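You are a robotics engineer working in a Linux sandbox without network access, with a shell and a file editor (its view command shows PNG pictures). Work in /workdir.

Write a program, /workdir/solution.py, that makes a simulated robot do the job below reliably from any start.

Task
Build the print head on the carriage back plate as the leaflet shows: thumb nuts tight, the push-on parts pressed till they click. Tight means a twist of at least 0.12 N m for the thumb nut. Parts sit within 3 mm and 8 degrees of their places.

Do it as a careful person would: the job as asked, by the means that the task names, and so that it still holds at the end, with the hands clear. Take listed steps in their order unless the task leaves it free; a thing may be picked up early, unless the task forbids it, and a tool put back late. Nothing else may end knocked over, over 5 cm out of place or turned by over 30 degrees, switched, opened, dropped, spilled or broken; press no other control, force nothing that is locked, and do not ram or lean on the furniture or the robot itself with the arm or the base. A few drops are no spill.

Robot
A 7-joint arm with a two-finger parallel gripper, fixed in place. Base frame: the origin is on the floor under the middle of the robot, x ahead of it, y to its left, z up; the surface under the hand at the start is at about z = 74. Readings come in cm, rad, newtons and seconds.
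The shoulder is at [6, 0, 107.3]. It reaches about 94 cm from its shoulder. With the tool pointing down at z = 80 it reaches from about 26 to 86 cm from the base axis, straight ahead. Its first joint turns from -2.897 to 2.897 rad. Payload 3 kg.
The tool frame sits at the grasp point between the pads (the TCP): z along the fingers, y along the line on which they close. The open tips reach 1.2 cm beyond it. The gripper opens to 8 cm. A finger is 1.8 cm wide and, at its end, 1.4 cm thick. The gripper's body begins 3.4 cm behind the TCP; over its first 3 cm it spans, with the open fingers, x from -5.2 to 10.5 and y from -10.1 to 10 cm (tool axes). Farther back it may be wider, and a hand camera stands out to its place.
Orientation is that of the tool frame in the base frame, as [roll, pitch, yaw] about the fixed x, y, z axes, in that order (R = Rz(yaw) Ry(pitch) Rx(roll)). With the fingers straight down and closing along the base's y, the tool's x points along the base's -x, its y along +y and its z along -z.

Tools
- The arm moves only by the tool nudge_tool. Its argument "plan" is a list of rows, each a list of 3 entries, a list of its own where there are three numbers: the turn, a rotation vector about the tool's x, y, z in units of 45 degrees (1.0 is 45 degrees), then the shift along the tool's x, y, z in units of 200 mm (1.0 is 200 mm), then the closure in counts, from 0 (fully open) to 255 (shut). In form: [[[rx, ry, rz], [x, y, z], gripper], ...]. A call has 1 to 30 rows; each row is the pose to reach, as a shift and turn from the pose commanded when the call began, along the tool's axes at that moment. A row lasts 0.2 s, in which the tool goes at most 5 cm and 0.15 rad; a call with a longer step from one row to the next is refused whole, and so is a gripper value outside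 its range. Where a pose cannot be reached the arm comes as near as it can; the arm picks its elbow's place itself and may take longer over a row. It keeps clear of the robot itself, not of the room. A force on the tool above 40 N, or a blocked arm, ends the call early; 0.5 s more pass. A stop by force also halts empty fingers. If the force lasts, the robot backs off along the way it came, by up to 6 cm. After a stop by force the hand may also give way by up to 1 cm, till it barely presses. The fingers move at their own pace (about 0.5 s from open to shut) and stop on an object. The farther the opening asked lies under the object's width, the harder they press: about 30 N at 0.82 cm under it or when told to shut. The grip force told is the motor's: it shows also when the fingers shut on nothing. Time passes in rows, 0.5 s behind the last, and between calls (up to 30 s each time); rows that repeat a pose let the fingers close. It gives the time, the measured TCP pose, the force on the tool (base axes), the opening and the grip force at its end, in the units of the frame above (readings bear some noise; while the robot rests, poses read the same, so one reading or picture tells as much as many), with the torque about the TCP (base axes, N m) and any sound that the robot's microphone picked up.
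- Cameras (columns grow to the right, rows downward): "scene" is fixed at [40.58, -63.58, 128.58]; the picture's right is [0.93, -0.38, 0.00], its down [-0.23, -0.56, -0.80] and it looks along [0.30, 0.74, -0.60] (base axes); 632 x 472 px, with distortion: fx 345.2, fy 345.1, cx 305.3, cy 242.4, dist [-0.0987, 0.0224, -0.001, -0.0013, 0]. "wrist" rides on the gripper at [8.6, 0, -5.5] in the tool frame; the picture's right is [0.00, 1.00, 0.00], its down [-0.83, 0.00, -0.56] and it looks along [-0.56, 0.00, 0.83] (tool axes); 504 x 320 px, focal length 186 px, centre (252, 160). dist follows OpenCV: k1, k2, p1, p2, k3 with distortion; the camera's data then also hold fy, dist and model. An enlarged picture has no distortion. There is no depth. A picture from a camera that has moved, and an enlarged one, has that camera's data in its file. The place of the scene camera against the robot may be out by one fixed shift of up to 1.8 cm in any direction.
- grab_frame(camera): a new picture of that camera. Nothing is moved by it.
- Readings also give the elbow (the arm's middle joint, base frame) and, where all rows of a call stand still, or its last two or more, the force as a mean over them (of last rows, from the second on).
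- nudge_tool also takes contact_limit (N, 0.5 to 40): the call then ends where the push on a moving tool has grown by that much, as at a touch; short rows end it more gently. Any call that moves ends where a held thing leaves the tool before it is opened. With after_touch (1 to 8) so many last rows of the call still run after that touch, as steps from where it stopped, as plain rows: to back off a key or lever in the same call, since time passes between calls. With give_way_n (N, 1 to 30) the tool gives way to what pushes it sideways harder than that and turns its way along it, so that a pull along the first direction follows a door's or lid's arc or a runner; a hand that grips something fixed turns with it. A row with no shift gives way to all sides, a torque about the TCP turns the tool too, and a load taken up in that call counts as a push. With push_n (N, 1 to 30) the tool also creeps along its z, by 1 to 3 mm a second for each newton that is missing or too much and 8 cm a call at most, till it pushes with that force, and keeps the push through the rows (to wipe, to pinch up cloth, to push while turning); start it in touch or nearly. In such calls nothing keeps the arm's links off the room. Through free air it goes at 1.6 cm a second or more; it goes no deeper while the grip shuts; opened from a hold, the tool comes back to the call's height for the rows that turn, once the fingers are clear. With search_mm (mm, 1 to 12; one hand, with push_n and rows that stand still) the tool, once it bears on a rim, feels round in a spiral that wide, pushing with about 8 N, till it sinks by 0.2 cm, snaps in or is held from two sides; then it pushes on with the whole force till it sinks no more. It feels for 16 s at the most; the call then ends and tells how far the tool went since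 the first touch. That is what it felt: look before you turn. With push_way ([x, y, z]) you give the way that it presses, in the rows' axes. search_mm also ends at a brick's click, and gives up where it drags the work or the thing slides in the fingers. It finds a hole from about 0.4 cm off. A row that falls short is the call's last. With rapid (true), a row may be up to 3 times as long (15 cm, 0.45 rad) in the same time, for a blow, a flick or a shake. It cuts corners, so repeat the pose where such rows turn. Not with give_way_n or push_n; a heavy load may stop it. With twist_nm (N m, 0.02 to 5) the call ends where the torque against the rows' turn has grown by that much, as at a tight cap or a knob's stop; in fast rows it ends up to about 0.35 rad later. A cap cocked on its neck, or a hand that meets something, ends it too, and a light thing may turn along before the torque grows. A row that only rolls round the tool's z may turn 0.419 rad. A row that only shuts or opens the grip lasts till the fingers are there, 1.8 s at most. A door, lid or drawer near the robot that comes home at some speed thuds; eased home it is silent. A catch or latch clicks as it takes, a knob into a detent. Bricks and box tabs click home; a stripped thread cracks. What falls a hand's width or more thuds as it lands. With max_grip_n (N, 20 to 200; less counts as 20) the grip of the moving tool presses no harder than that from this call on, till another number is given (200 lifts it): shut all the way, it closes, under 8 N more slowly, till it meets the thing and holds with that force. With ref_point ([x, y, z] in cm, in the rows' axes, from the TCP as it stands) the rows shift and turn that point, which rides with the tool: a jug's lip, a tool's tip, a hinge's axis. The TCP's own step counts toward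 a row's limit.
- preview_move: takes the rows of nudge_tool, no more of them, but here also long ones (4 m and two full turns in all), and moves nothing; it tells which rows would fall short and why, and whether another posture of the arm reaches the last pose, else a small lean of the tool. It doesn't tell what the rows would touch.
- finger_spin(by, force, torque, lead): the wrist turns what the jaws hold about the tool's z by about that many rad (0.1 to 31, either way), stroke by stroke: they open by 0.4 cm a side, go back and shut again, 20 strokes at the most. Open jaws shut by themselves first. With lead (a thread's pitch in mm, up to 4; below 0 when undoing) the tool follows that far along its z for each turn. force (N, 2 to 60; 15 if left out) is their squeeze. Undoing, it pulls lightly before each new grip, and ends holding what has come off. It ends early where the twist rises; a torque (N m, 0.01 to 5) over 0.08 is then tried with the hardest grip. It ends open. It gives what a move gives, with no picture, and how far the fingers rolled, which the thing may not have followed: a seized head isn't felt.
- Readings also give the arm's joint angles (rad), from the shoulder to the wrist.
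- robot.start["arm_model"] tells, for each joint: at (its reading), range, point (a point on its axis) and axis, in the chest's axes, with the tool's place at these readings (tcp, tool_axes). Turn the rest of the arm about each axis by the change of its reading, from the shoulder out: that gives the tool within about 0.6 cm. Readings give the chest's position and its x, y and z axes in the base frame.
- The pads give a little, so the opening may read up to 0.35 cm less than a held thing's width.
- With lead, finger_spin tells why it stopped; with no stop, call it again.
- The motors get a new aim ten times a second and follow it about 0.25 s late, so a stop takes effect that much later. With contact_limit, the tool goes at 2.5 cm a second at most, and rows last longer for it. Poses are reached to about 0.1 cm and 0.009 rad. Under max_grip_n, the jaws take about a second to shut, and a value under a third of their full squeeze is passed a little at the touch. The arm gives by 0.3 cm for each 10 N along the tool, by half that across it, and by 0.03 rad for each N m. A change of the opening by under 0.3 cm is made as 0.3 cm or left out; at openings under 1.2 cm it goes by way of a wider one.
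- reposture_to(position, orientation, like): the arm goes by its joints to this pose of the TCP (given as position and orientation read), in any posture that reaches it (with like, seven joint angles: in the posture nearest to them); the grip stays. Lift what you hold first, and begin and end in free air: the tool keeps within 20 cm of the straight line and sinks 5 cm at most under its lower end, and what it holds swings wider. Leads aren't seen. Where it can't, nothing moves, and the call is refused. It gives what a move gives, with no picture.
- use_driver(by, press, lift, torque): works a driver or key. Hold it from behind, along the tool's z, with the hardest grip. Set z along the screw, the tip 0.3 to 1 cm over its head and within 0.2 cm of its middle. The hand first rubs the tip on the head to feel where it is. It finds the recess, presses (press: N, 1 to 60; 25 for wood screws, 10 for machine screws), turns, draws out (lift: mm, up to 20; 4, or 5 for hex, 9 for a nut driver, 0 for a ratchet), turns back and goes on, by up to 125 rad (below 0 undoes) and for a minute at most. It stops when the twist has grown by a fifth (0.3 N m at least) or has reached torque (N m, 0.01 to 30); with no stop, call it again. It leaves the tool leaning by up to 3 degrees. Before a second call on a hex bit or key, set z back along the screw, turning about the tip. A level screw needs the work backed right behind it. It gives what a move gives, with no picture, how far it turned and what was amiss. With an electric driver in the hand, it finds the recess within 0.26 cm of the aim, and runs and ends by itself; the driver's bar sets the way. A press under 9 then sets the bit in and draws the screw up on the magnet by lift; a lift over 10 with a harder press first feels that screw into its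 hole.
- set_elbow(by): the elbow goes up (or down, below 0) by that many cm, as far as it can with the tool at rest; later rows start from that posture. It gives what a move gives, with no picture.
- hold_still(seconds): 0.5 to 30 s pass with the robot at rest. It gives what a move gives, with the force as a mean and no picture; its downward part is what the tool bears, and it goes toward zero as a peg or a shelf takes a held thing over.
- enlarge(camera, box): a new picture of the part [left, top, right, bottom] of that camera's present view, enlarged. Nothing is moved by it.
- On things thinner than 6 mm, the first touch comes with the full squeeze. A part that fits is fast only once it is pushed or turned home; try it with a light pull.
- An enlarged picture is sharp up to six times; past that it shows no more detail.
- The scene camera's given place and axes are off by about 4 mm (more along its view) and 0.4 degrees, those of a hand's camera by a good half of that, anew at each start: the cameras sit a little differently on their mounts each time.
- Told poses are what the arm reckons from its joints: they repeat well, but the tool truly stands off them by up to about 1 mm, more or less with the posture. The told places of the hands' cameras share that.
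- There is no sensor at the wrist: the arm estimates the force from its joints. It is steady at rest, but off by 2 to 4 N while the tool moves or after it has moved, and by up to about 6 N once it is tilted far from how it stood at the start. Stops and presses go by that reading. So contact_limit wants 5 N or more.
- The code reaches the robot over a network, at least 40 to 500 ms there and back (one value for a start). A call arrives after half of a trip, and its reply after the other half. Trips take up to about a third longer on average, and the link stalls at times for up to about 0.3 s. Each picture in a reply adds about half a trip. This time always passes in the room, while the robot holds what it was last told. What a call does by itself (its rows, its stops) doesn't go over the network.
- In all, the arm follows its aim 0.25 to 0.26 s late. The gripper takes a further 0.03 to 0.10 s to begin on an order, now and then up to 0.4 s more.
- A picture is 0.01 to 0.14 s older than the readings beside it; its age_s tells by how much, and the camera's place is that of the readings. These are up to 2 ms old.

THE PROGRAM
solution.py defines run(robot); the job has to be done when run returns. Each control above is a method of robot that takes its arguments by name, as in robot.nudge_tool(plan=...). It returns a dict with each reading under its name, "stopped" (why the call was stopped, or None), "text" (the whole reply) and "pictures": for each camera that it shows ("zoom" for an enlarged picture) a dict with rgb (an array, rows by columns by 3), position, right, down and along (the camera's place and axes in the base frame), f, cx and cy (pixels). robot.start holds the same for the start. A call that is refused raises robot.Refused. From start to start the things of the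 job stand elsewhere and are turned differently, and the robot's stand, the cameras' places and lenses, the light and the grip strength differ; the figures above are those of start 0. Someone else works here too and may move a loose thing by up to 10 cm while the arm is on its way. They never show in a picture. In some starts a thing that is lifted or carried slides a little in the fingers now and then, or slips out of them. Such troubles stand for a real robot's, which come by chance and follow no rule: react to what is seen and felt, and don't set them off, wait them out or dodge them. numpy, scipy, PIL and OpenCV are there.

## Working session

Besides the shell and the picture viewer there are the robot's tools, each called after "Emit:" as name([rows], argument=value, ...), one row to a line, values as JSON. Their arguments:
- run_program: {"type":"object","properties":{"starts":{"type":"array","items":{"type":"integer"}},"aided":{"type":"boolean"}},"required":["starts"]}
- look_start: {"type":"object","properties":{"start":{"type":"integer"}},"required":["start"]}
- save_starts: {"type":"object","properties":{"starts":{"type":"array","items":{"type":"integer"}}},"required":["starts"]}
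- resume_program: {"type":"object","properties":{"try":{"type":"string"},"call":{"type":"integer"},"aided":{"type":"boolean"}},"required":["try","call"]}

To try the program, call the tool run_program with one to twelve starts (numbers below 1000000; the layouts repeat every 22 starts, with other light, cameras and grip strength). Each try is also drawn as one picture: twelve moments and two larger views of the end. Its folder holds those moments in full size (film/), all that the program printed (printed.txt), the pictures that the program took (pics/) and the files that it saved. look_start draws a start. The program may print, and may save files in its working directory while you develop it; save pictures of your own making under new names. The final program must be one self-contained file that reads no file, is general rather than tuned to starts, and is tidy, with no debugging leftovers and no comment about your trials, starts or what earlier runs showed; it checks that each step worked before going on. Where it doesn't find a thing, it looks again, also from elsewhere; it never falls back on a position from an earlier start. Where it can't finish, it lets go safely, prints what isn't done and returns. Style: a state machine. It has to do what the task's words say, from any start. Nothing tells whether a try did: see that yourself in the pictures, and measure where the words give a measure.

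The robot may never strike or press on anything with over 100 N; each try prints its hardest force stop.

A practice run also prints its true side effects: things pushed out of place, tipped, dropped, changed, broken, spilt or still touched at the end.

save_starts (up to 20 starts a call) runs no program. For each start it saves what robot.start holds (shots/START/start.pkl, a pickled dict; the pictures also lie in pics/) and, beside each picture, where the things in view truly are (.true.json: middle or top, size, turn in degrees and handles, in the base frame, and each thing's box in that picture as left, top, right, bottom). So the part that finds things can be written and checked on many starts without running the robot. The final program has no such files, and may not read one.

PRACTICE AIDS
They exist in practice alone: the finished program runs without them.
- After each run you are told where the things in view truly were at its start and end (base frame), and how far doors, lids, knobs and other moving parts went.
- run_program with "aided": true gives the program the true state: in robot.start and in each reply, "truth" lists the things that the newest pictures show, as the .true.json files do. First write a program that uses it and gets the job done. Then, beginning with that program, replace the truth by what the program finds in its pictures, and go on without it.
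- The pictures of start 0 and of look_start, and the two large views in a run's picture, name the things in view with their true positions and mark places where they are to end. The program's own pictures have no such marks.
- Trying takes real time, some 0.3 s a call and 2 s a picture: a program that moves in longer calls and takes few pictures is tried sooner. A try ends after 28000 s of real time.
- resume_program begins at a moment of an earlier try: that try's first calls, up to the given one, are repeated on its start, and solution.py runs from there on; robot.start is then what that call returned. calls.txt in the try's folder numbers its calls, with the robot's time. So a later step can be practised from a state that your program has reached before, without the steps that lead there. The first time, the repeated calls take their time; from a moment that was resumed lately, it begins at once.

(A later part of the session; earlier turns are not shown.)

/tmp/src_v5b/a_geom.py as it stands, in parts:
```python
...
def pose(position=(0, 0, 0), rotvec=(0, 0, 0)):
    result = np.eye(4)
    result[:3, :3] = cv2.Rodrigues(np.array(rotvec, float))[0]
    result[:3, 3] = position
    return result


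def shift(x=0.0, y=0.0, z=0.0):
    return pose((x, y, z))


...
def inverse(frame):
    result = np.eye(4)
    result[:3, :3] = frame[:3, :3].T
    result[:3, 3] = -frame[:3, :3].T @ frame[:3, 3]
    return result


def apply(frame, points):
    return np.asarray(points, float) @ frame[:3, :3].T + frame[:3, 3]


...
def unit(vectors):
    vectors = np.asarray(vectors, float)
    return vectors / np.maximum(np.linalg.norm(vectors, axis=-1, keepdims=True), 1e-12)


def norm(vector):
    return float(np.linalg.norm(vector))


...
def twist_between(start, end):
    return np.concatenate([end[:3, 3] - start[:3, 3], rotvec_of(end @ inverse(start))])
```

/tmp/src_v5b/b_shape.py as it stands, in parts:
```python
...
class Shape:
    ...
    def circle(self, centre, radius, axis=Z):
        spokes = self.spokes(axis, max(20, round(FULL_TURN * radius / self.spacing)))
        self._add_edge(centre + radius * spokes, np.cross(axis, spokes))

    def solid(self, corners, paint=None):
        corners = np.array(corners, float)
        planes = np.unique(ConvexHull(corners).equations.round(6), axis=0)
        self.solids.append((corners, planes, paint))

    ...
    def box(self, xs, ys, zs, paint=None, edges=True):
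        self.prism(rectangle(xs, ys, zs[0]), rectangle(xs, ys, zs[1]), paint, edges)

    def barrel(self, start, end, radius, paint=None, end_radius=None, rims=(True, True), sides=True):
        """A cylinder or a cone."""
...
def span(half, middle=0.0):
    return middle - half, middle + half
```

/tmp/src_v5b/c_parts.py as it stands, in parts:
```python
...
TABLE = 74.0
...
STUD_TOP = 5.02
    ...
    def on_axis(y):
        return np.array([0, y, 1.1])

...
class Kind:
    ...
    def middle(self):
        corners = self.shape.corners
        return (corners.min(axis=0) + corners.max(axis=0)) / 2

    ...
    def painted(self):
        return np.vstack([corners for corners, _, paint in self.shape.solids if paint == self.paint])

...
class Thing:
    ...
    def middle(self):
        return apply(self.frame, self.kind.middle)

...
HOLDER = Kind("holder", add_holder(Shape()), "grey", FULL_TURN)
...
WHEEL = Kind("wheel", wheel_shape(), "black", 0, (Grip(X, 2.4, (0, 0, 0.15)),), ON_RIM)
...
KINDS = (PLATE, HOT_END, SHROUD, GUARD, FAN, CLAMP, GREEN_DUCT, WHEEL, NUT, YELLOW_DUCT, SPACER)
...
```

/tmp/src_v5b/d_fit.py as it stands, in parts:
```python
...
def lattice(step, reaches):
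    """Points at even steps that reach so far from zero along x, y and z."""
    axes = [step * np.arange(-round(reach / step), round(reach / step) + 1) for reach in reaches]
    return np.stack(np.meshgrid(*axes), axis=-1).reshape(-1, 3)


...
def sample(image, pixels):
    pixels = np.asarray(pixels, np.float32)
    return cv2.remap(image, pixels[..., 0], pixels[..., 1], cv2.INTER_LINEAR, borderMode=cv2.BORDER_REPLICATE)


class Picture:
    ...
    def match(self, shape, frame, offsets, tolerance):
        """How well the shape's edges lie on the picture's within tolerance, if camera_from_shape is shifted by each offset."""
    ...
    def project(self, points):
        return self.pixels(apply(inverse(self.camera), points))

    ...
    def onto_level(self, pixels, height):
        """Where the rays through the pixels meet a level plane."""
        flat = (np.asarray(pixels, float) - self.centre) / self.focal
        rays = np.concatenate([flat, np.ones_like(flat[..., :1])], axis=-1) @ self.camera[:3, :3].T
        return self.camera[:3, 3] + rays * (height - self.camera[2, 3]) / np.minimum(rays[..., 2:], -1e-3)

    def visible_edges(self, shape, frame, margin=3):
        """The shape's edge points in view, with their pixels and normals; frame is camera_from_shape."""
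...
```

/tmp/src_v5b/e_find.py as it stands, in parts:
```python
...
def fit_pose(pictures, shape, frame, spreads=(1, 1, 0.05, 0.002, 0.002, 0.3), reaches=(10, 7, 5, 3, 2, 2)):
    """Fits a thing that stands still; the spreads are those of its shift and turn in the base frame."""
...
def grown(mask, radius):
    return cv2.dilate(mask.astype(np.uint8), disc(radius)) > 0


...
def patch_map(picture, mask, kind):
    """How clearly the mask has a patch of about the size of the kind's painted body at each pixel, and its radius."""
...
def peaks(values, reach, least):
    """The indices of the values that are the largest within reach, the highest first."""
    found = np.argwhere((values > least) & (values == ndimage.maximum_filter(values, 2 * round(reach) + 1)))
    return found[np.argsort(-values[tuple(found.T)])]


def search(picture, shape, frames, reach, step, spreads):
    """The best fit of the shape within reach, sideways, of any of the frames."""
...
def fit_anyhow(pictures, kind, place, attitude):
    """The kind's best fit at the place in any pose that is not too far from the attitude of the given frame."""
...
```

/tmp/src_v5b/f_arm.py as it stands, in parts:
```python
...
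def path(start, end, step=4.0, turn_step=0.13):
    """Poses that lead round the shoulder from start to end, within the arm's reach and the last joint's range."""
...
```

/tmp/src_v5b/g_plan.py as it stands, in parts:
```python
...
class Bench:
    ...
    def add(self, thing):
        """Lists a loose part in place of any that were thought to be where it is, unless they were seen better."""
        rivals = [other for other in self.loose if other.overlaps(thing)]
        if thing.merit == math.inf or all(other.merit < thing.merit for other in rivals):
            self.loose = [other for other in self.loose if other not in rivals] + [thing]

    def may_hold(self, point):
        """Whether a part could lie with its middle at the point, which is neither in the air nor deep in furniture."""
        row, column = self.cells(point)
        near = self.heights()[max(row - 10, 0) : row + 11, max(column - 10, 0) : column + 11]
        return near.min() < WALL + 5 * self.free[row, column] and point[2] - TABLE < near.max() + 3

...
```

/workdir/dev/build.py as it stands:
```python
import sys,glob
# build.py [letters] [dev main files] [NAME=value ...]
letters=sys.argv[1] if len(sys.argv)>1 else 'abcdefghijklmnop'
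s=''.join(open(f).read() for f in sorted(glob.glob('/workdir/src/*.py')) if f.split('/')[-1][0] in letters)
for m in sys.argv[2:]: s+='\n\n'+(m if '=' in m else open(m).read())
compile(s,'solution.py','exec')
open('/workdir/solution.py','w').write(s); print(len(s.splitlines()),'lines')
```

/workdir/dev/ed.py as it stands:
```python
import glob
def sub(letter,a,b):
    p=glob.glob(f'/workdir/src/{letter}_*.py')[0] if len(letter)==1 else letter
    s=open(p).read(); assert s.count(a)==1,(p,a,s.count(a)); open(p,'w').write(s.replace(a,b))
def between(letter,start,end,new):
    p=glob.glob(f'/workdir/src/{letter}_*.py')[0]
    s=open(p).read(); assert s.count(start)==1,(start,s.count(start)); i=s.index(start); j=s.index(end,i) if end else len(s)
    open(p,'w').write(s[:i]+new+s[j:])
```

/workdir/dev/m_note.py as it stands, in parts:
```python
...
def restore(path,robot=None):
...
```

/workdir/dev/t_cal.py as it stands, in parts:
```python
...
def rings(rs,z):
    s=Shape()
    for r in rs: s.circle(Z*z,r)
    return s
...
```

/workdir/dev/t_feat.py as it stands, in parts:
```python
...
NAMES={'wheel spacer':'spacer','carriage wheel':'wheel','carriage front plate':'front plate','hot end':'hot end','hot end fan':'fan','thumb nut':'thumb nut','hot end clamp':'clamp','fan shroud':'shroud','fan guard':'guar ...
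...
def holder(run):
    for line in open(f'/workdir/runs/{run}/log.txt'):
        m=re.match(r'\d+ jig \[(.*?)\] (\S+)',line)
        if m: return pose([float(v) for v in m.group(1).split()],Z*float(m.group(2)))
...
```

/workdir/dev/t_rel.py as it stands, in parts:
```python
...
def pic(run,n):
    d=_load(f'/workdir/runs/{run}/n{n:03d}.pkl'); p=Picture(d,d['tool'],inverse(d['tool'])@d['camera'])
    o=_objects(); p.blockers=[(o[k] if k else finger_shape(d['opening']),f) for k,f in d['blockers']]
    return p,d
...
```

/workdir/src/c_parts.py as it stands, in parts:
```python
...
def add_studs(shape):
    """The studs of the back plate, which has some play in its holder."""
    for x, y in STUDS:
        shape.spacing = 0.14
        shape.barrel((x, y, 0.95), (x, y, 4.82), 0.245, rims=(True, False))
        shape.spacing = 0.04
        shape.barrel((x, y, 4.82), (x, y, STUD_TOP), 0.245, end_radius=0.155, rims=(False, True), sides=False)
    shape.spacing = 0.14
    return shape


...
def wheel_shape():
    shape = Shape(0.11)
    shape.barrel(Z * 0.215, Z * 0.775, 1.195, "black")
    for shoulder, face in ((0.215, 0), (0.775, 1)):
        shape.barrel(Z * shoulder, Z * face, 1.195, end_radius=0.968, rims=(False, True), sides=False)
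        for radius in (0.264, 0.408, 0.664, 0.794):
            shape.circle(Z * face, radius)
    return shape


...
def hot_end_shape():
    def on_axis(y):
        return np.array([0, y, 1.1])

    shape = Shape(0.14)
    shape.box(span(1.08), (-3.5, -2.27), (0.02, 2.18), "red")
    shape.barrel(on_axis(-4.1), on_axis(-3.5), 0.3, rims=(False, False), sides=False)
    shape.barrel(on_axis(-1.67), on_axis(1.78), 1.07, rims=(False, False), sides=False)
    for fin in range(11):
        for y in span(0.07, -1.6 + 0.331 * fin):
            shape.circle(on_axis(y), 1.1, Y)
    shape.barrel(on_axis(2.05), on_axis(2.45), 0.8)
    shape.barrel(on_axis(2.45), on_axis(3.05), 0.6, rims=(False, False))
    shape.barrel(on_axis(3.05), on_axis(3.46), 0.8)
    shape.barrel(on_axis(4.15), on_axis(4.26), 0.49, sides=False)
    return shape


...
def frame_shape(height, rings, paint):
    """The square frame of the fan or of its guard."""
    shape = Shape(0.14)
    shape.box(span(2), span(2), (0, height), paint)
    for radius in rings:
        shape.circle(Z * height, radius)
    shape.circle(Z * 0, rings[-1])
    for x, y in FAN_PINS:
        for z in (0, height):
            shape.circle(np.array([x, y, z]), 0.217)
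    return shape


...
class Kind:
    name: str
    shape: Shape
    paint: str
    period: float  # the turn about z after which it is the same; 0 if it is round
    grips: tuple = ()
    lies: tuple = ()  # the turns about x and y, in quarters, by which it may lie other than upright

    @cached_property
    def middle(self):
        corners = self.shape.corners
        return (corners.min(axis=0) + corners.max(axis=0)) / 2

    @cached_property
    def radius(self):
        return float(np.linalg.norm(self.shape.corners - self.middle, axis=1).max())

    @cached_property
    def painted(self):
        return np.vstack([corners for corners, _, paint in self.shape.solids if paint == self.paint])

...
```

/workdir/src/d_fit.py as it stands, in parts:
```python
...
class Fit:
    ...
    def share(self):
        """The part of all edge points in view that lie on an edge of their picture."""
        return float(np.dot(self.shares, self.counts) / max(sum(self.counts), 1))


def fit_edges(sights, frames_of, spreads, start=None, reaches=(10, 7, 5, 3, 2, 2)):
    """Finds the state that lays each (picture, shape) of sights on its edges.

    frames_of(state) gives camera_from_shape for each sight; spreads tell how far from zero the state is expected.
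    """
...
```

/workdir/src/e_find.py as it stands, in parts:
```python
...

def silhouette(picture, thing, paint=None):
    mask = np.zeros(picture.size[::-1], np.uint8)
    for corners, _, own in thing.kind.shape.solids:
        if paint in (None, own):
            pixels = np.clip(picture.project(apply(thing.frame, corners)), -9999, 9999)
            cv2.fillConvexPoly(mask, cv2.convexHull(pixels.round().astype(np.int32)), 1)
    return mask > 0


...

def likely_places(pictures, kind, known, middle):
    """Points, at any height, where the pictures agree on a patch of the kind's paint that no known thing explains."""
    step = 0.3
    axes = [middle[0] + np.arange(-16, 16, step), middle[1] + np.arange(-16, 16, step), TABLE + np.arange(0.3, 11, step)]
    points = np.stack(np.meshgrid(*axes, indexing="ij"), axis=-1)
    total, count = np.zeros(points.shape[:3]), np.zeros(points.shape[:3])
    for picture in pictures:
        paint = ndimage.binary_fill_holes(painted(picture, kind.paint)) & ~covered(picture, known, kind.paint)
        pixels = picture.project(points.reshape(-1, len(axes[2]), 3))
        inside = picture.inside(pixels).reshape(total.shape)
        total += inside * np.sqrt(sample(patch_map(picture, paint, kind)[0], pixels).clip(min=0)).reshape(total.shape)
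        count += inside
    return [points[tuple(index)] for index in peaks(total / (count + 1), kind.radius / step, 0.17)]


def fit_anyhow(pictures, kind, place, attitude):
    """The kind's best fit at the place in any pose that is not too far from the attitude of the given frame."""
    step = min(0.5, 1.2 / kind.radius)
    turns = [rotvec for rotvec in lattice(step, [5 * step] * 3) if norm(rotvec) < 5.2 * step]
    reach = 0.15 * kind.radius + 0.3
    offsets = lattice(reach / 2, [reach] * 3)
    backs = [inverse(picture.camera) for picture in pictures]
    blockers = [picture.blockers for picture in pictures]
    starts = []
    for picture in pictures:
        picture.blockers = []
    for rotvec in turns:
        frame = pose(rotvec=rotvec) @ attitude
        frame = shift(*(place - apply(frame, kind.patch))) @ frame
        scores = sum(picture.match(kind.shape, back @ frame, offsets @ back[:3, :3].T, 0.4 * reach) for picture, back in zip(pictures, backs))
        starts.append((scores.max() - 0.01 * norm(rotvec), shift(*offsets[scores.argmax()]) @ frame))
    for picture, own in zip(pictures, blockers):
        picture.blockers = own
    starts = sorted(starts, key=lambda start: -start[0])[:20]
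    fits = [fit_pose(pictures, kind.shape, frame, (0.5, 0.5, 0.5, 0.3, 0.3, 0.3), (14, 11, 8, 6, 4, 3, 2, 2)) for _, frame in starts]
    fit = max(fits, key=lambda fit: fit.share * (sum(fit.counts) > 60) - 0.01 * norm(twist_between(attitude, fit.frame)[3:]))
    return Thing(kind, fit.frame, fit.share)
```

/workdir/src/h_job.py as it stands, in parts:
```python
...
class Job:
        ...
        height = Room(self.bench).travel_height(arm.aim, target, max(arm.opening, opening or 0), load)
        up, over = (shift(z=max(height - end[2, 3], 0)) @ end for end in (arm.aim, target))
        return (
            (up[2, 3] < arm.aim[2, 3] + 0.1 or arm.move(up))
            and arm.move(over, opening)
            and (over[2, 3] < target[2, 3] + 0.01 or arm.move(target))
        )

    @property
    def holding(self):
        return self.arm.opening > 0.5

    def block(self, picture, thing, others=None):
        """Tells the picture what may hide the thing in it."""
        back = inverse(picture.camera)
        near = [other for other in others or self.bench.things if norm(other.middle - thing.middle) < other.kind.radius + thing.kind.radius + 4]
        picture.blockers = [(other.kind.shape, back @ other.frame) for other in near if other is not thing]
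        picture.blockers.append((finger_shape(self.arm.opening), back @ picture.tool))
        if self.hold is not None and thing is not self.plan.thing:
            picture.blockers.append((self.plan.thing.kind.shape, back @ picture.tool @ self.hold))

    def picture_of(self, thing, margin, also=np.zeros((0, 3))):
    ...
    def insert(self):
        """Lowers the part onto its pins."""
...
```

View /tmp/m.png

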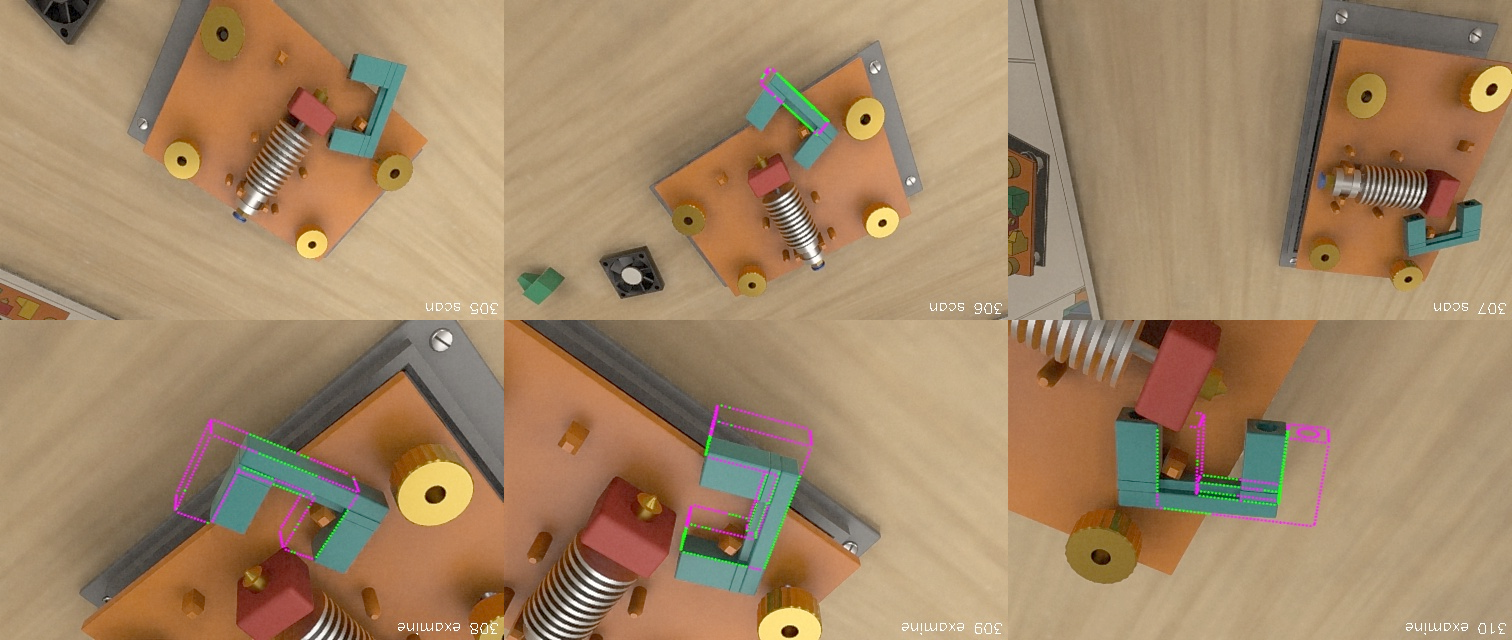

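```bash
cd /workdir; python3 - <<'E'
import sys; sys.path.insert(0,'dev')
from ed import *
# paints on the solids that look like steel
sub('c','''        shape.barrel((x, y, 0.95), (x, y, 4.82), 0.245, rims=(True, False))''','''        shape.barrel((x, y, 0.95), (x, y, 4.82), 0.245, "steel", rims=(True, False))''')
sub('c','''    for shoulder, face in ((0.215, 0), (0.775, 1)):
        shape.barrel(Z * shoulder, Z * face, 1.195, end_radius=0.968, rims=(False, True), sides=False)
        for radius in (0.264, 0.408, 0.664, 0.794):
            shape.circle(Z * face, radius)
''','''    shape.barrel(Z * 0, Z * 1.004, 0.794, "steel", rims=(False, False), sides=False)
    for shoulder, face in ((0.215, 0), (0.775, 1)):
        shape.barrel(Z * shoulder, Z * face, 1.195, "black", end_radius=0.968, rims=(False, True), sides=False)
        for radius in (0.264, 0.408, 0.664, 0.794):
            shape.circle(Z * face, radius)
''')
sub('c','''on_axis(1.78), 1.07, rims''','''on_axis(1.78), 1.07, "steel", rims''')
between('e','def silhouette(','def painted(','''def fill(mask, picture, corners, value):
    pixels = np.clip(picture.project(corners), -9999, 9999)
    cv2.fillConvexPoly(mask, cv2.convexHull(pixels.round().astype(np.int32)), value)


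def silhouette(picture, thing, paint=None):
    mask = np.zeros(picture.size[::-1], np.uint8)
    for corners, _, own in thing.kind.shape.solids:
        if paint in (None, own):
            fill(mask, picture, apply(thing.frame, corners), 1)
    return mask > 0


def covered(picture, things, paint=None):
    """Where the things show in the picture, or where they show the paint."""
    mask = np.zeros(picture.size[::-1], np.uint8)
    solids = [(apply(thing.frame, corners), own) for thing in things for corners, _, own in thing.kind.shape.solids]
    for corners, own in sorted(solids, key=lambda solid: solid[0][:, 2].max()):
        fill(mask, picture, corners, int(paint in (None, own)))
    return grown(mask, 3)


''')
between('e','def likely_places(','def fit_anyhow(','''def traces(picture, kind, known):
    """Where the picture has the kind's paint and no known thing explains it; on the grey holder, any strange edge."""
    found = painted(picture, kind.paint) & ~covered(picture, known, kind.paint)
    if kind.paint in ("steel", "black"):
        holder, *others = known
        scale = picture.focal / norm(holder.middle - picture.camera[:3, 3])
        explained = grown(covered(picture, others), 0.1 * scale).astype(np.uint8)
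        for pixel in picture.visible_edges(HOLDER.shape, inverse(picture.camera) @ holder.frame, -9)[1]:
            cv2.circle(explained, pixel.round().astype(int).tolist(), round(0.36 * scale), 1, -1)
        strange = grown((np.max(picture.edge_maps, axis=0) > 0.55) & (explained == 0), 0.12 * scale)
        found = np.where(covered(picture, known, "grey"), strange, found)
    return ndimage.binary_fill_holes(found)


def likely_places(pictures, kind, known, middle):
    """Points, at any height, where the pictures agree on a patch that may be a part of the kind."""
    step = 0.3
    axes = [middle[0] + np.arange(-16, 16, step), middle[1] + np.arange(-16, 16, step), TABLE + np.arange(0.3, 11, step)]
    points = np.stack(np.meshgrid(*axes, indexing="ij"), axis=-1)
    total, count = np.zeros(points.shape[:3]), np.zeros(points.shape[:3])
    for picture in pictures:
        clearness, _ = patch_map(picture, traces(picture, kind, known), kind)
        pixels = picture.project(points.reshape(-1, len(axes[2]), 3))
        inside = picture.inside(pixels).reshape(total.shape)
        total += inside * np.sqrt(sample(clearness, pixels).clip(min=0)).reshape(total.shape)
        count += inside
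    return [points[tuple(index)] for index in peaks(total / (count + 1), kind.radius / step, 0.17)]


def centre_of(pictures, masks, place, radius):
    """The point near the place on which the masks of all pictures are centred."""
    for _ in range(4):
        normal, right_side = 0.01 * np.eye(3), 0.01 * place
        for picture, mask in zip(pictures, masks):
            eye, pixels = picture.camera[:3, 3], np.argwhere(mask)[:, ::-1]
            near = np.linalg.norm(pixels - picture.project(place), axis=1) < 1.3 * radius * picture.focal / norm(place - eye)
            if near.any():
                ray = unit(picture.onto_level(pixels[near].mean(axis=0), TABLE) - eye)
                across = np.eye(3) - np.outer(ray, ray)
                normal, right_side = normal + across, right_side + across @ eye
        place = np.linalg.solve(normal, right_side)
    return place


''')
E
python3 dev/build.py abcdefgh dev/m_note.py
cat > dev/t_lost.py <<'E'
# offline: rank of the true place among the candidates, for the searches of aided runs
import sys; args=sys.argv[1:]; sys.argv=sys.argv[:1]
exec(open('/workdir/dev/t_feat.py').read().split("def features")[0])
K={k.name:k for k in KINDS}
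def events(run):
    L=open(f'/workdir/runs/{run}/log.txt').read().split('\n')
    for i,l in enumerate(L):
        m=re.match(r'(\d+) likely ([a-z ]+) \[',l)
        if m:
            sc=[x for x in L[max(i-8,0):i] if ' scan ' in x][-3:]
            call=[int(x.split()[2]) for x in L[i:] if x.startswith('-- call')]
            ex=[]
            for x in L[i+1:]:
                if ' examine ' not in x: break
                ex.append(x)
            if call: yield int(m.group(1)),K[m.group(2)],[int(x.split('#')[1]) for x in sc],np.array([float(v) for v in re.search(r'\[(.*?)\]',sc[0]).group(1).split()]),call[0],ex
def setup(run,kind,ns,call):
    job=restore(f'/workdir/runs/{run}/state{call}.z'); b=job.bench
    b.loose=[t for t in b.loose if not(t.kind is kind and t in job.early and t.merit==math.inf)]
    P=[pic(run,n) for n in ns]
    T={tuple(t['centre']) for p,d in P for t in d['truth'] or () if NAMES.get(t['name'])==kind.name}
    T=[np.array(t) for t in T if all(norm(o.middle-t)>0.8 for o in b.sure_things if o.kind is kind)]
    for p,_ in P: p.blockers=[]
    return b,[p for p,_ in P],T
if args and args[0]=='rank':
  for run in args[1:]:
    seen=set()
    for t,kind,ns,mid,call,ex in events(run):
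        if len(seen)>7: break
        b,P,T=setup(run,kind,ns,call)
        key=(tuple(mid.round(-1)),tuple(sorted(tuple(x.round()) for x in T)))
        if key in seen: continue
        seen.add(key)
        C=[c for c in likely_places(P,kind,b.sure_things,mid) if b.may_hold(c)]
        print(run,t,kind.name,ns,len(C),[(x.tolist(),next((i for i,c in enumerate(C) if norm(c-x)<0.7*kind.radius+.3),None)) for x in T],[c.round(1).tolist() for c in C[:2]])
E
python3 dev/t_lost.py rank 025_start11 025_start13 025_start16 025_start19
```

```text
2318 lines
025_start11 73 spacer [19, 20, 21] 13 [([47.9, 43.2, 75.5], 1)] [[51.2, 57.2, 74.9], [47.9, 43.1, 75.8]]
025_start11 111 spacer [26, 27, 28] 26 [([47.9, 43.2, 75.5], None)] [[51.2, 57.6, 75.2], [58.4, 65.4, 75.2]]
025_start11 264 spacer [62, 63, 64] 21 [([54.2, 44.4, 75.5], 2), ([47.9, 43.2, 75.5], 1)] [[62.2, 45.7, 74.9], [47.8, 43.3, 75.8]]
025_start11 297 spacer [69, 70, 71] 37 [([54.2, 44.4, 75.5], 0), ([47.9, 43.2, 75.5], None)] [[53.8, 44.4, 75.5], [63.1, 60.9, 74.3]]
025_start11 374 spacer [88, 89, 90] 58 [([54.2, 44.4, 75.5], None), ([47.9, 43.2, 75.5], 5)] [[51.3, 57.6, 75.2], [59.1, 64.8, 74.9]]
025_start11 407 spacer [95, 96, 97] 34 [([54.2, 44.4, 75.5], 13), ([47.9, 43.2, 75.5], 4)] [[51.4, 57.9, 74.9], [59.5, 64.5, 74.9]]
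025_start11 783 spacer [175, 176, 177] 0 [([54.2, 44.4, 75.5], None), ([47.9, 43.2, 75.5], None)] []
025_start11 808 spacer [181, 182, 183] 9 [([54.2, 44.4, 75.5], None), ([47.9, 43.2, 75.5], 1)] [[43.5, 26.0, 75.8], [48.0, 43.4, 75.2]]
025_start13 72 spacer [15, 16, 17] 7 [([60.6, 15.5, 75.5], 1)] [[57.0, 31.5, 75.2], [60.6, 15.6, 75.8]]
025_start13 100 spacer [22, 23, 24] 22 [([60.6, 15.5, 75.5], None)] [[62.8, 36.6, 74.6], [59.8, 16.2, 76.7]]
025_start13 132 spacer [29, 30, 31] 10 [([60.6, 15.5, 75.5], None)] [[62.8, 36.5, 75.2], [58.3, 20.6, 81.5]]
025_start13 250 spacer [58, 59, 60] 16 [([60.6, 15.5, 75.5], 1), ([58.3, 16.5, 75.6], 2)] [[71.7, 12.1, 74.9], [60.6, 15.7, 75.5]]
025_start13 284 spacer [65, 66, 67] 52 [([60.6, 15.5, 75.5], 1), ([58.3, 16.5, 75.6], 16)] [[71.9, 12.1, 74.9], [60.8, 15.4, 75.8]]
025_start13 467 spacer [103, 104, 105] 7 [([60.6, 15.5, 75.5], 1), ([58.3, 16.4, 75.6], 0)] [[58.1, 16.6, 75.8], [60.8, 15.7, 75.5]]
025_start13 540 spacer [120, 121, 122] 14 [([60.6, 15.5, 75.5], 1), ([58.2, 16.7, 75.6], 0)] [[58.1, 16.7, 75.8], [60.5, 15.5, 75.8]]
025_start13 569 spacer [127, 128, 129] 52 [([60.6, 15.5, 75.5], 1), ([58.2, 16.7, 75.6], 2)] [[71.2, 13.0, 74.9], [60.4, 15.7, 75.5]]
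025_start16 272 thumb nut [68, 69, 70] 6 [([60.9, 19.5, 78.7], 0)] [[60.9, 19.4, 79.7], [77.1, -1.3, 74.3]]
025_start19 402 front plate [85, 86, 87] 1 [([61.1, 2.9, 75.6], 0)] [[60.7, 4.5, 74.3]]
```

```bash
cd /workdir; python3 - <<'E'
import sys; sys.path.insert(0,'dev')
from ed import *
sub('dev/t_lost.py','''    P=[pic(run,n) for n in ns]
''','''    P=[pic(run,n) for n in ns]
    for t in {tuple(t['centre']) for p,d in P for t in d['truth'] or () if t['name']=='carriage wheel' and kind is not WHEEL}:
        if t[2]<74.6 and all(norm(o.middle-t)>0.8 for o in b.things): b.loose.append(Thing(WHEEL,shift(t[0],t[1],TABLE)))
''')
E
cat >> dev/t_lost.py <<'E'
if args and args[0]=='show':
    rows=[]
    for run,tt in zip(args[1::2],args[2::2]):
        t,kind,ns,mid,call,ex=next(e for e in events(run) if e[0]==int(tt))
        b,P,T=setup(run,kind,ns,call); row=[]
        C=[c for c in likely_places(P,kind,b.sure_things,mid) if b.may_hold(c)]
        for p in P:
            im=p.rgb[...,::-1].copy(); m=traces(p,kind,b.sure_things); im[m]=im[m]*.5+(0,0,127)
            for i,c in enumerate(C[:6]): cv2.putText(im,str(i),tuple(p.project(c).astype(int).tolist()),0,.5,(0,255,0))
            row.append(im)
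        rows.append(np.hstack(row))
    cv2.imwrite('/tmp/m.png',np.vstack(rows))
E
python3 dev/t_lost.py rank 025_start11 025_start13 | cut -c1-200; python3 dev/t_lost.py show 025_start11 111 025_start11 407 025_start13 284
```

```text
025_start11 73 spacer [19, 20, 21] 12 [([47.9, 43.2, 75.5], 0)] [[47.9, 43.1, 75.8], [62.3, 59.9, 77.0]]
025_start11 111 spacer [26, 27, 28] 25 [([47.9, 43.2, 75.5], None)] [[58.4, 65.4, 75.2], [47.6, 43.5, 76.7]]
025_start11 264 spacer [62, 63, 64] 20 [([54.2, 44.4, 75.5], 1), ([47.9, 43.2, 75.5], 0)] [[47.8, 43.3, 75.8], [53.8, 44.5, 75.2]]
025_start11 297 spacer [69, 70, 71] 37 [([54.2, 44.4, 75.5], 0), ([47.9, 43.2, 75.5], None)] [[53.8, 44.4, 75.5], [63.1, 60.9, 74.3]]
025_start11 374 spacer [88, 89, 90] 57 [([54.2, 44.4, 75.5], None), ([47.9, 43.2, 75.5], 4)] [[59.1, 64.8, 74.9], [62.7, 61.2, 74.9]]
025_start11 407 spacer [95, 96, 97] 33 [([54.2, 44.4, 75.5], 12), ([47.9, 43.2, 75.5], 3)] [[59.5, 64.5, 74.9], [54.1, 70.2, 74.6]]
025_start11 783 spacer [175, 176, 177] 0 [([54.2, 44.4, 75.5], None), ([47.9, 43.2, 75.5], None)] []
025_start11 808 spacer [181, 182, 183] 9 [([54.2, 44.4, 75.5], None), ([47.9, 43.2, 75.5], 1)] [[43.5, 26.0, 75.8], [48.0, 43.4, 75.2]]
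025_start13 72 spacer [15, 16, 17] 6 [([60.6, 15.5, 75.5], 0)] [[60.6, 15.6, 75.8], [79.2, 10.2, 78.2]]
025_start13 100 spacer [22, 23, 24] 21 [([60.6, 15.5, 75.5], None)] [[59.8, 16.2, 76.7], [58.9, 23.4, 76.1]]
025_start13 132 spacer [29, 30, 31] 9 [([60.6, 15.5, 75.5], None)] [[58.3, 20.6, 81.5], [63.4, 23.9, 74.3]]
025_start13 250 spacer [58, 59, 60] 14 [([60.6, 15.5, 75.5], 0), ([58.3, 16.5, 75.6], 1)] [[60.6, 15.7, 75.5], [58.2, 16.6, 75.5]]
025_start13 284 spacer [65, 66, 67] 51 [([60.6, 15.5, 75.5], 0), ([58.3, 16.5, 75.6], 15)] [[60.8, 15.4, 75.8], [82.7, 19.0, 74.9]]
025_start13 467 spacer [103, 104, 105] 6 [([60.6, 15.5, 75.5], 1), ([58.3, 16.4, 75.6], 0)] [[58.1, 16.6, 75.8], [60.8, 15.7, 75.5]]
025_start13 540 spacer [120, 121, 122] 13 [([60.6, 15.5, 75.5], 1), ([58.2, 16.7, 75.6], 0)] [[58.1, 16.7, 75.8], [60.5, 15.5, 75.8]]
025_start13 569 spacer [127, 128, 129] 51 [([60.6, 15.5, 75.5], 0), ([58.2, 16.7, 75.6], 1)] [[60.4, 15.7, 75.5], [58.6, 16.6, 76.1]]
```

View /tmp/m.png

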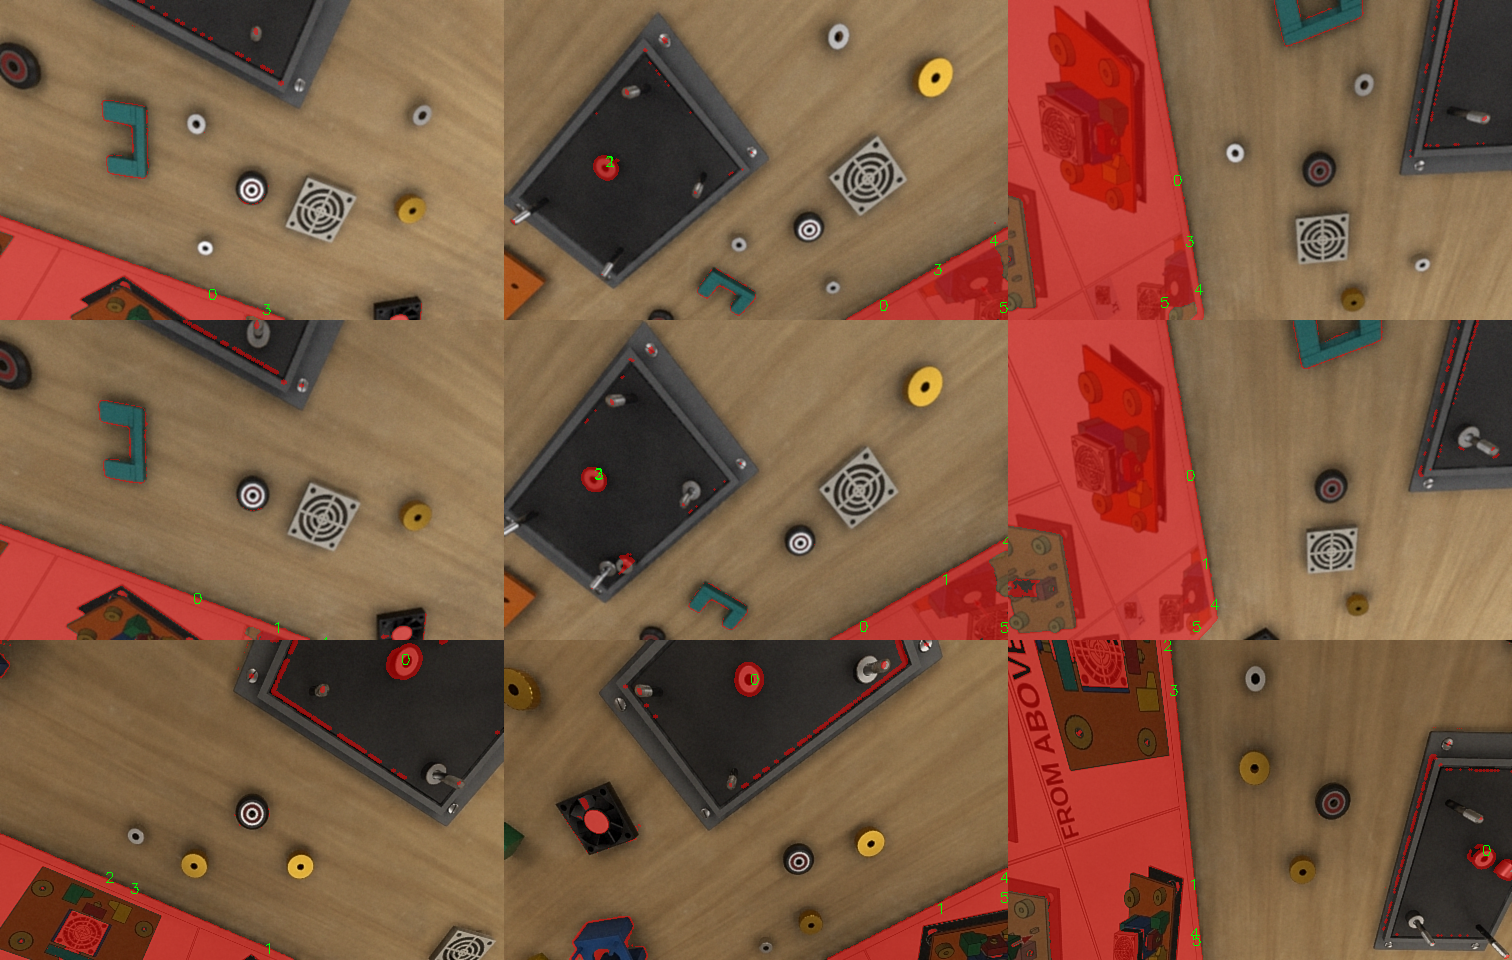

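```bash
cd /workdir; python3 - <<'E'
import sys; sys.path.insert(0,'dev')
from ed import *
sub('c','''(x, y, STUD_TOP), 0.245, end_radius''','''(x, y, STUD_TOP), 0.245, "steel", end_radius''')
sub('c','''    shape.box(span(2), span(2), (0, height), paint)
''','''    shape.box(span(2), span(2), (0, height), paint)
    shape.barrel(Z * 0, Z * (height + 0.004), rings[0], "steel", rims=(False, False), sides=False)
''')
between('e','def traces(','def likely_places(','''def traces(picture, kind, known):
    """Patches of the kind's paint that no known thing explains; on the grey holder, any strange edges."""
    holder, *others = known
    scale = picture.focal / norm(picture.onto_level(picture.size / 2, TABLE + 2) - picture.camera[:3, 3])
    found = painted(picture, kind.paint) & ~covered(picture, known, kind.paint)
    if kind.paint in ("steel", "black"):
        explained = grown(covered(picture, others), 0.1 * scale).astype(np.uint8)
        for pixel in picture.visible_edges(HOLDER.shape, inverse(picture.camera) @ holder.frame, -9)[1]:
            cv2.circle(explained, pixel.round().astype(int).tolist(), round(0.36 * scale), 1, -1)
        strange = grown((np.max(picture.edge_maps, axis=0) > 0.55) & (explained == 0), 0.12 * scale)
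        found = np.where(covered(picture, known, "grey"), strange, found)
    found = ndimage.binary_fill_holes(found)
    too_wide = ndimage.distance_transform_edt(found) > 1.4 * kind.radius * scale
    return found & (ndimage.distance_transform_edt(~too_wide) > 1.6 * kind.radius * scale) if too_wide.any() else found


''')
between('e','def fit_anyhow(',None,'''def fit_anyhow(pictures, kind, place, attitude):
    """The kind's best fit at the place in any pose that is not too far from the attitude of the given frame."""
    step = min(0.5, 1.2 / kind.radius)
    turns = [rotvec for rotvec in lattice(step, [5 * step] * 3) if norm(rotvec) < 5.2 * step]
    reach = 0.15 * kind.radius + 0.3
    offsets = lattice(reach / 2, [reach] * 3)
    backs = [inverse(picture.camera) for picture in pictures]
    blockers = [picture.blockers for picture in pictures]
    starts = []
    for picture in pictures:
        picture.blockers = []
    for rotvec in turns:
        frame = pose(rotvec=rotvec) @ attitude
        frame = shift(*(place - apply(frame, kind.patch))) @ frame
        scores = sum(picture.match(kind.shape, back @ frame, offsets @ back[:3, :3].T, 0.4 * reach) for picture, back in zip(pictures, backs))
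        starts.append((scores.max() - 0.01 * norm(rotvec), shift(*offsets[scores.argmax()]) @ frame))
    for picture, own in zip(pictures, blockers):
        picture.blockers = own
    starts = sorted(starts, key=lambda start: -start[0])[:20]
    fits = [fit_pose(pictures, kind.shape, frame, (0.5, 0.5, 0.5, 0.3, 0.3, 0.3), (14, 11, 8, 6, 4, 3, 2, 2)) for _, frame in starts]
    fit = max(fits, key=lambda fit: fit.evidence - 0.01 * sum(fit.counts) * norm(twist_between(attitude, fit.frame)[3:]))
    if kind.reversible and fit.frame[2, 2] < 0:
        fit.frame = fit.frame @ pose(2 * kind.middle, X * math.pi)
    return Thing(kind, fit.frame, fit.share)
''')
sub('d','''        return float(np.dot(self.shares, self.counts) / max(sum(self.counts), 1))
''','''        return float(np.dot(self.shares, self.counts) / max(sum(self.counts), 1))

    @property
    def evidence(self):
        """Speaks for a fit that explains many edges over one that has few of them to miss."""
        return (self.share - 0.55) * (sum(self.counts) if self.share > 0.55 else 1)
''')
sub('c','''    @cached_property
    def rests(self):''','''    @property
    def reversible(self):
        return not self.period and (2, 0) not in self.lies

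    @cached_property
    def rests(self):''')
E
python3 dev/build.py abcdefgh dev/m_note.py
cat >> dev/t_lost.py <<'E'
if args and args[0]=='fit':
  for run in args[1:]:
    n=0
    for t,kind,ns,mid,call,ex in events(run):
        b,P,T=setup(run,kind,ns,call)
        for x in ex:
            place=np.array([float(v) for v in re.search(r'\[(.*?)\]',x).group(1).split()]); true=[v for v in T if norm(v-place)<kind.radius+1]
            if not true and n>3: continue
            n+=not true
            Q=[pic(run,int(i))[0] for i in re.findall(r'#(\d+)',x)]; t0=time.time()
            c=centre_of(Q,[traces(q,kind,b.sure_things) for q in Q],place,kind.radius)
            th=fit_anyhow(Q,kind,c,b.holder.frame)
            print(run,t,kind.name,place,'centre',c,'true',true[:1],'fit %.2f'%th.share,th.middle,th.frame[2,:3],'%.0fs'%(time.time()-t0))
E
python3 dev/t_lost.py rank 025_start11 025_start13 | cut -c1-200;  python3 dev/t_lost.py fit 025_start13 025_start16 025_start19 025_start11
```

```text
2332 lines
025_start11 73 spacer [19, 20, 21] 11 [([47.9, 43.2, 75.5], 0)] [[47.9, 43.1, 75.8], [62.9, 61.7, 74.3]]
025_start11 111 spacer [26, 27, 28] 6 [([47.9, 43.2, 75.5], None)] [[50.6, 72.9, 74.9], [47.6, 43.5, 76.7]]
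025_start11 264 spacer [62, 63, 64] 14 [([54.2, 44.4, 75.5], 1), ([47.9, 43.2, 75.5], 0)] [[47.8, 43.3, 75.8], [53.8, 44.2, 75.5]]
025_start11 297 spacer [69, 70, 71] 32 [([54.2, 44.4, 75.5], 0), ([47.9, 43.2, 75.5], None)] [[53.8, 44.4, 75.5], [62.8, 60.6, 74.9]]
025_start11 374 spacer [88, 89, 90] 21 [([54.2, 44.4, 75.5], 4), ([47.9, 43.2, 75.5], 3)] [[63.3, 60.3, 75.2], [61.8, 62.1, 75.2]]
025_start11 407 spacer [95, 96, 97] 16 [([54.2, 44.4, 75.5], None), ([47.9, 43.2, 75.5], 1)] [[47.5, 43.8, 77.3], [48.1, 42.9, 75.2]]
025_start11 783 spacer [175, 176, 177] 0 [([54.2, 44.4, 75.5], None), ([47.9, 43.2, 75.5], None)] []
025_start11 808 spacer [181, 182, 183] 6 [([54.2, 44.4, 75.5], None), ([47.9, 43.2, 75.5], 2)] [[43.5, 26.0, 75.8], [47.7, 42.5, 76.7]]
025_start13 72 spacer [15, 16, 17] 4 [([60.6, 15.5, 75.5], 0)] [[60.6, 15.6, 75.8], [79.8, 9.6, 77.3]]
025_start13 100 spacer [22, 23, 24] 14 [([60.6, 15.5, 75.5], None)] [[59.8, 16.2, 76.7], [64.3, 23.1, 76.1]]
025_start13 132 spacer [29, 30, 31] 9 [([60.6, 15.5, 75.5], None)] [[58.3, 20.6, 81.5], [63.4, 23.9, 74.3]]
025_start13 250 spacer [58, 59, 60] 10 [([60.6, 15.5, 75.5], 0), ([58.3, 16.5, 75.6], 1)] [[60.6, 15.4, 75.8], [58.2, 16.6, 75.5]]
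025_start13 284 spacer [65, 66, 67] 32 [([60.6, 15.5, 75.5], None), ([58.3, 16.5, 75.6], None)] [[82.7, 18.7, 74.9], [82.7, 8.5, 74.3]]
025_start13 467 spacer [103, 104, 105] 3 [([60.6, 15.5, 75.5], 1), ([58.3, 16.4, 75.6], 0)] [[58.1, 16.6, 75.5], [60.8, 15.7, 75.5]]
025_start13 540 spacer [120, 121, 122] 10 [([60.6, 15.5, 75.5], 1), ([58.2, 16.7, 75.6], 0)] [[58.1, 16.7, 75.8], [60.5, 15.5, 75.8]]
025_start13 569 spacer [127, 128, 129] 33 [([60.6, 15.5, 75.5], 4), ([58.2, 16.7, 75.6], 1)] [[82.6, 18.4, 75.2], [58.6, 16.6, 76.1]]
025_start13 72 spacer [56.96 31.51 75.2 ] centre [57.46 31.76 75.37] true [] fit 0.58 [56.96 31.65 74.93] [0.3  0.46 0.84] 3s
025_start13 100 spacer [62.77 36.63 74.6 ] centre [63.45 36.96 74.92] true [] fit 0.73 [63.01 36.86 74.5 ] [0.37 0.55 0.75] 3s
025_start13 132 spacer [62.75 36.5  75.2 ] centre [62.78 36.86 75.92] true [] fit 0.54 [62.78 36.42 75.35] [-0.08  0.76  0.65] 3s
025_start13 161 spacer [62.6 36.5 75.2] centre [62.52 36.45 76.54] true [] fit 0.31 [62.76 36.02 76.11] [-0.84 -0.32  0.44] 3s
025_start13 422 spacer [60.44 15.67 75.5 ] centre [60.59 15.49 75.75] true [array([60.6, 15.5, 75.5])] fit 0.81 [60.58 15.52 75.58] [-0.01  0.01  1.  ] 3s
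025_start13 494 spacer [60.62 15.57 76.1 ] centre [60.63 15.52 75.67] true [array([60.6, 15.5, 75.5])] fit 0.78 [60.62 15.54 75.55] [0.01 0.03 1.  ] 3s
025_start13 677 spacer [60.7  15.72 75.8 ] centre [60.58 15.55 75.71] true [array([60.6, 15.5, 75.5])] fit 0.81 [60.56 15.57 75.58] [ 0.01 -0.    1.  ] 3s
025_start13 904 spacer [58.32 16.79 75.8 ] centre [58.08 16.69 75.62] true [array([58.1, 16.7, 75.6])] fit 0.76 [58.11 16.69 75.57] [-0.95  0.31  0.02] 4s
025_start13 1440 clamp [54.96 18.36 78.8 ] centre [56.35 18.93 78.59] true [array([56.6, 18.7, 78.6])] fit 0.76 [56.58 18.8  78.57] [-0.    1.   -0.01] 7s
025_start13 1440 clamp [57.96 19.56 79.1 ] centre [56.27 18.94 78.62] true [array([56.6, 18.7, 78.6])] fit 0.77 [56.53 18.78 78.67] [-0.    1.    0.02] 6s
025_start16 272 thumb nut [60.91 19.68 79.4 ] centre [60.89 19.55 79.31] true [array([60.9, 19.5, 78.7])] fit 0.81 [60.89 19.56 78.75] [-0.05 -0.01  1.  ] 5s
025_start19 402 front plate [60.72  4.49 74.3 ] centre [61.48  2.6  71.71] true [array([61.1,  2.9, 75.6])] fit 0.71 [61.07  2.91 75.55] [-0.04  0.    1.  ] 22s
025_start11 73 spacer [51.18 57.22 74.9 ] centre [51.01 57.18 76.37] true [] fit 0.33 [50.57 57.1  75.86] [-0.74  0.54  0.39] 3s
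025_start11 111 spacer [51.19 57.6  75.2 ] centre [50.95 58.12 75.45] true [] fit 0.47 [51.38 57.78 74.89] [-0.08  0.13  0.99] 3s
025_start11 144 spacer [51.41 57.72 75.2 ] centre [51.06 58.54 75.11] true [] fit 0.71 [51.43 58.24 74.54] [0.63 0.18 0.76] 3s
025_start11 176 spacer [51.41 57.72 75.2 ] centre [52.07 58.64 74.3 ] true [] fit 0.76 [51.54 58.14 74.43] [0.5  0.08 0.86] 3s
```

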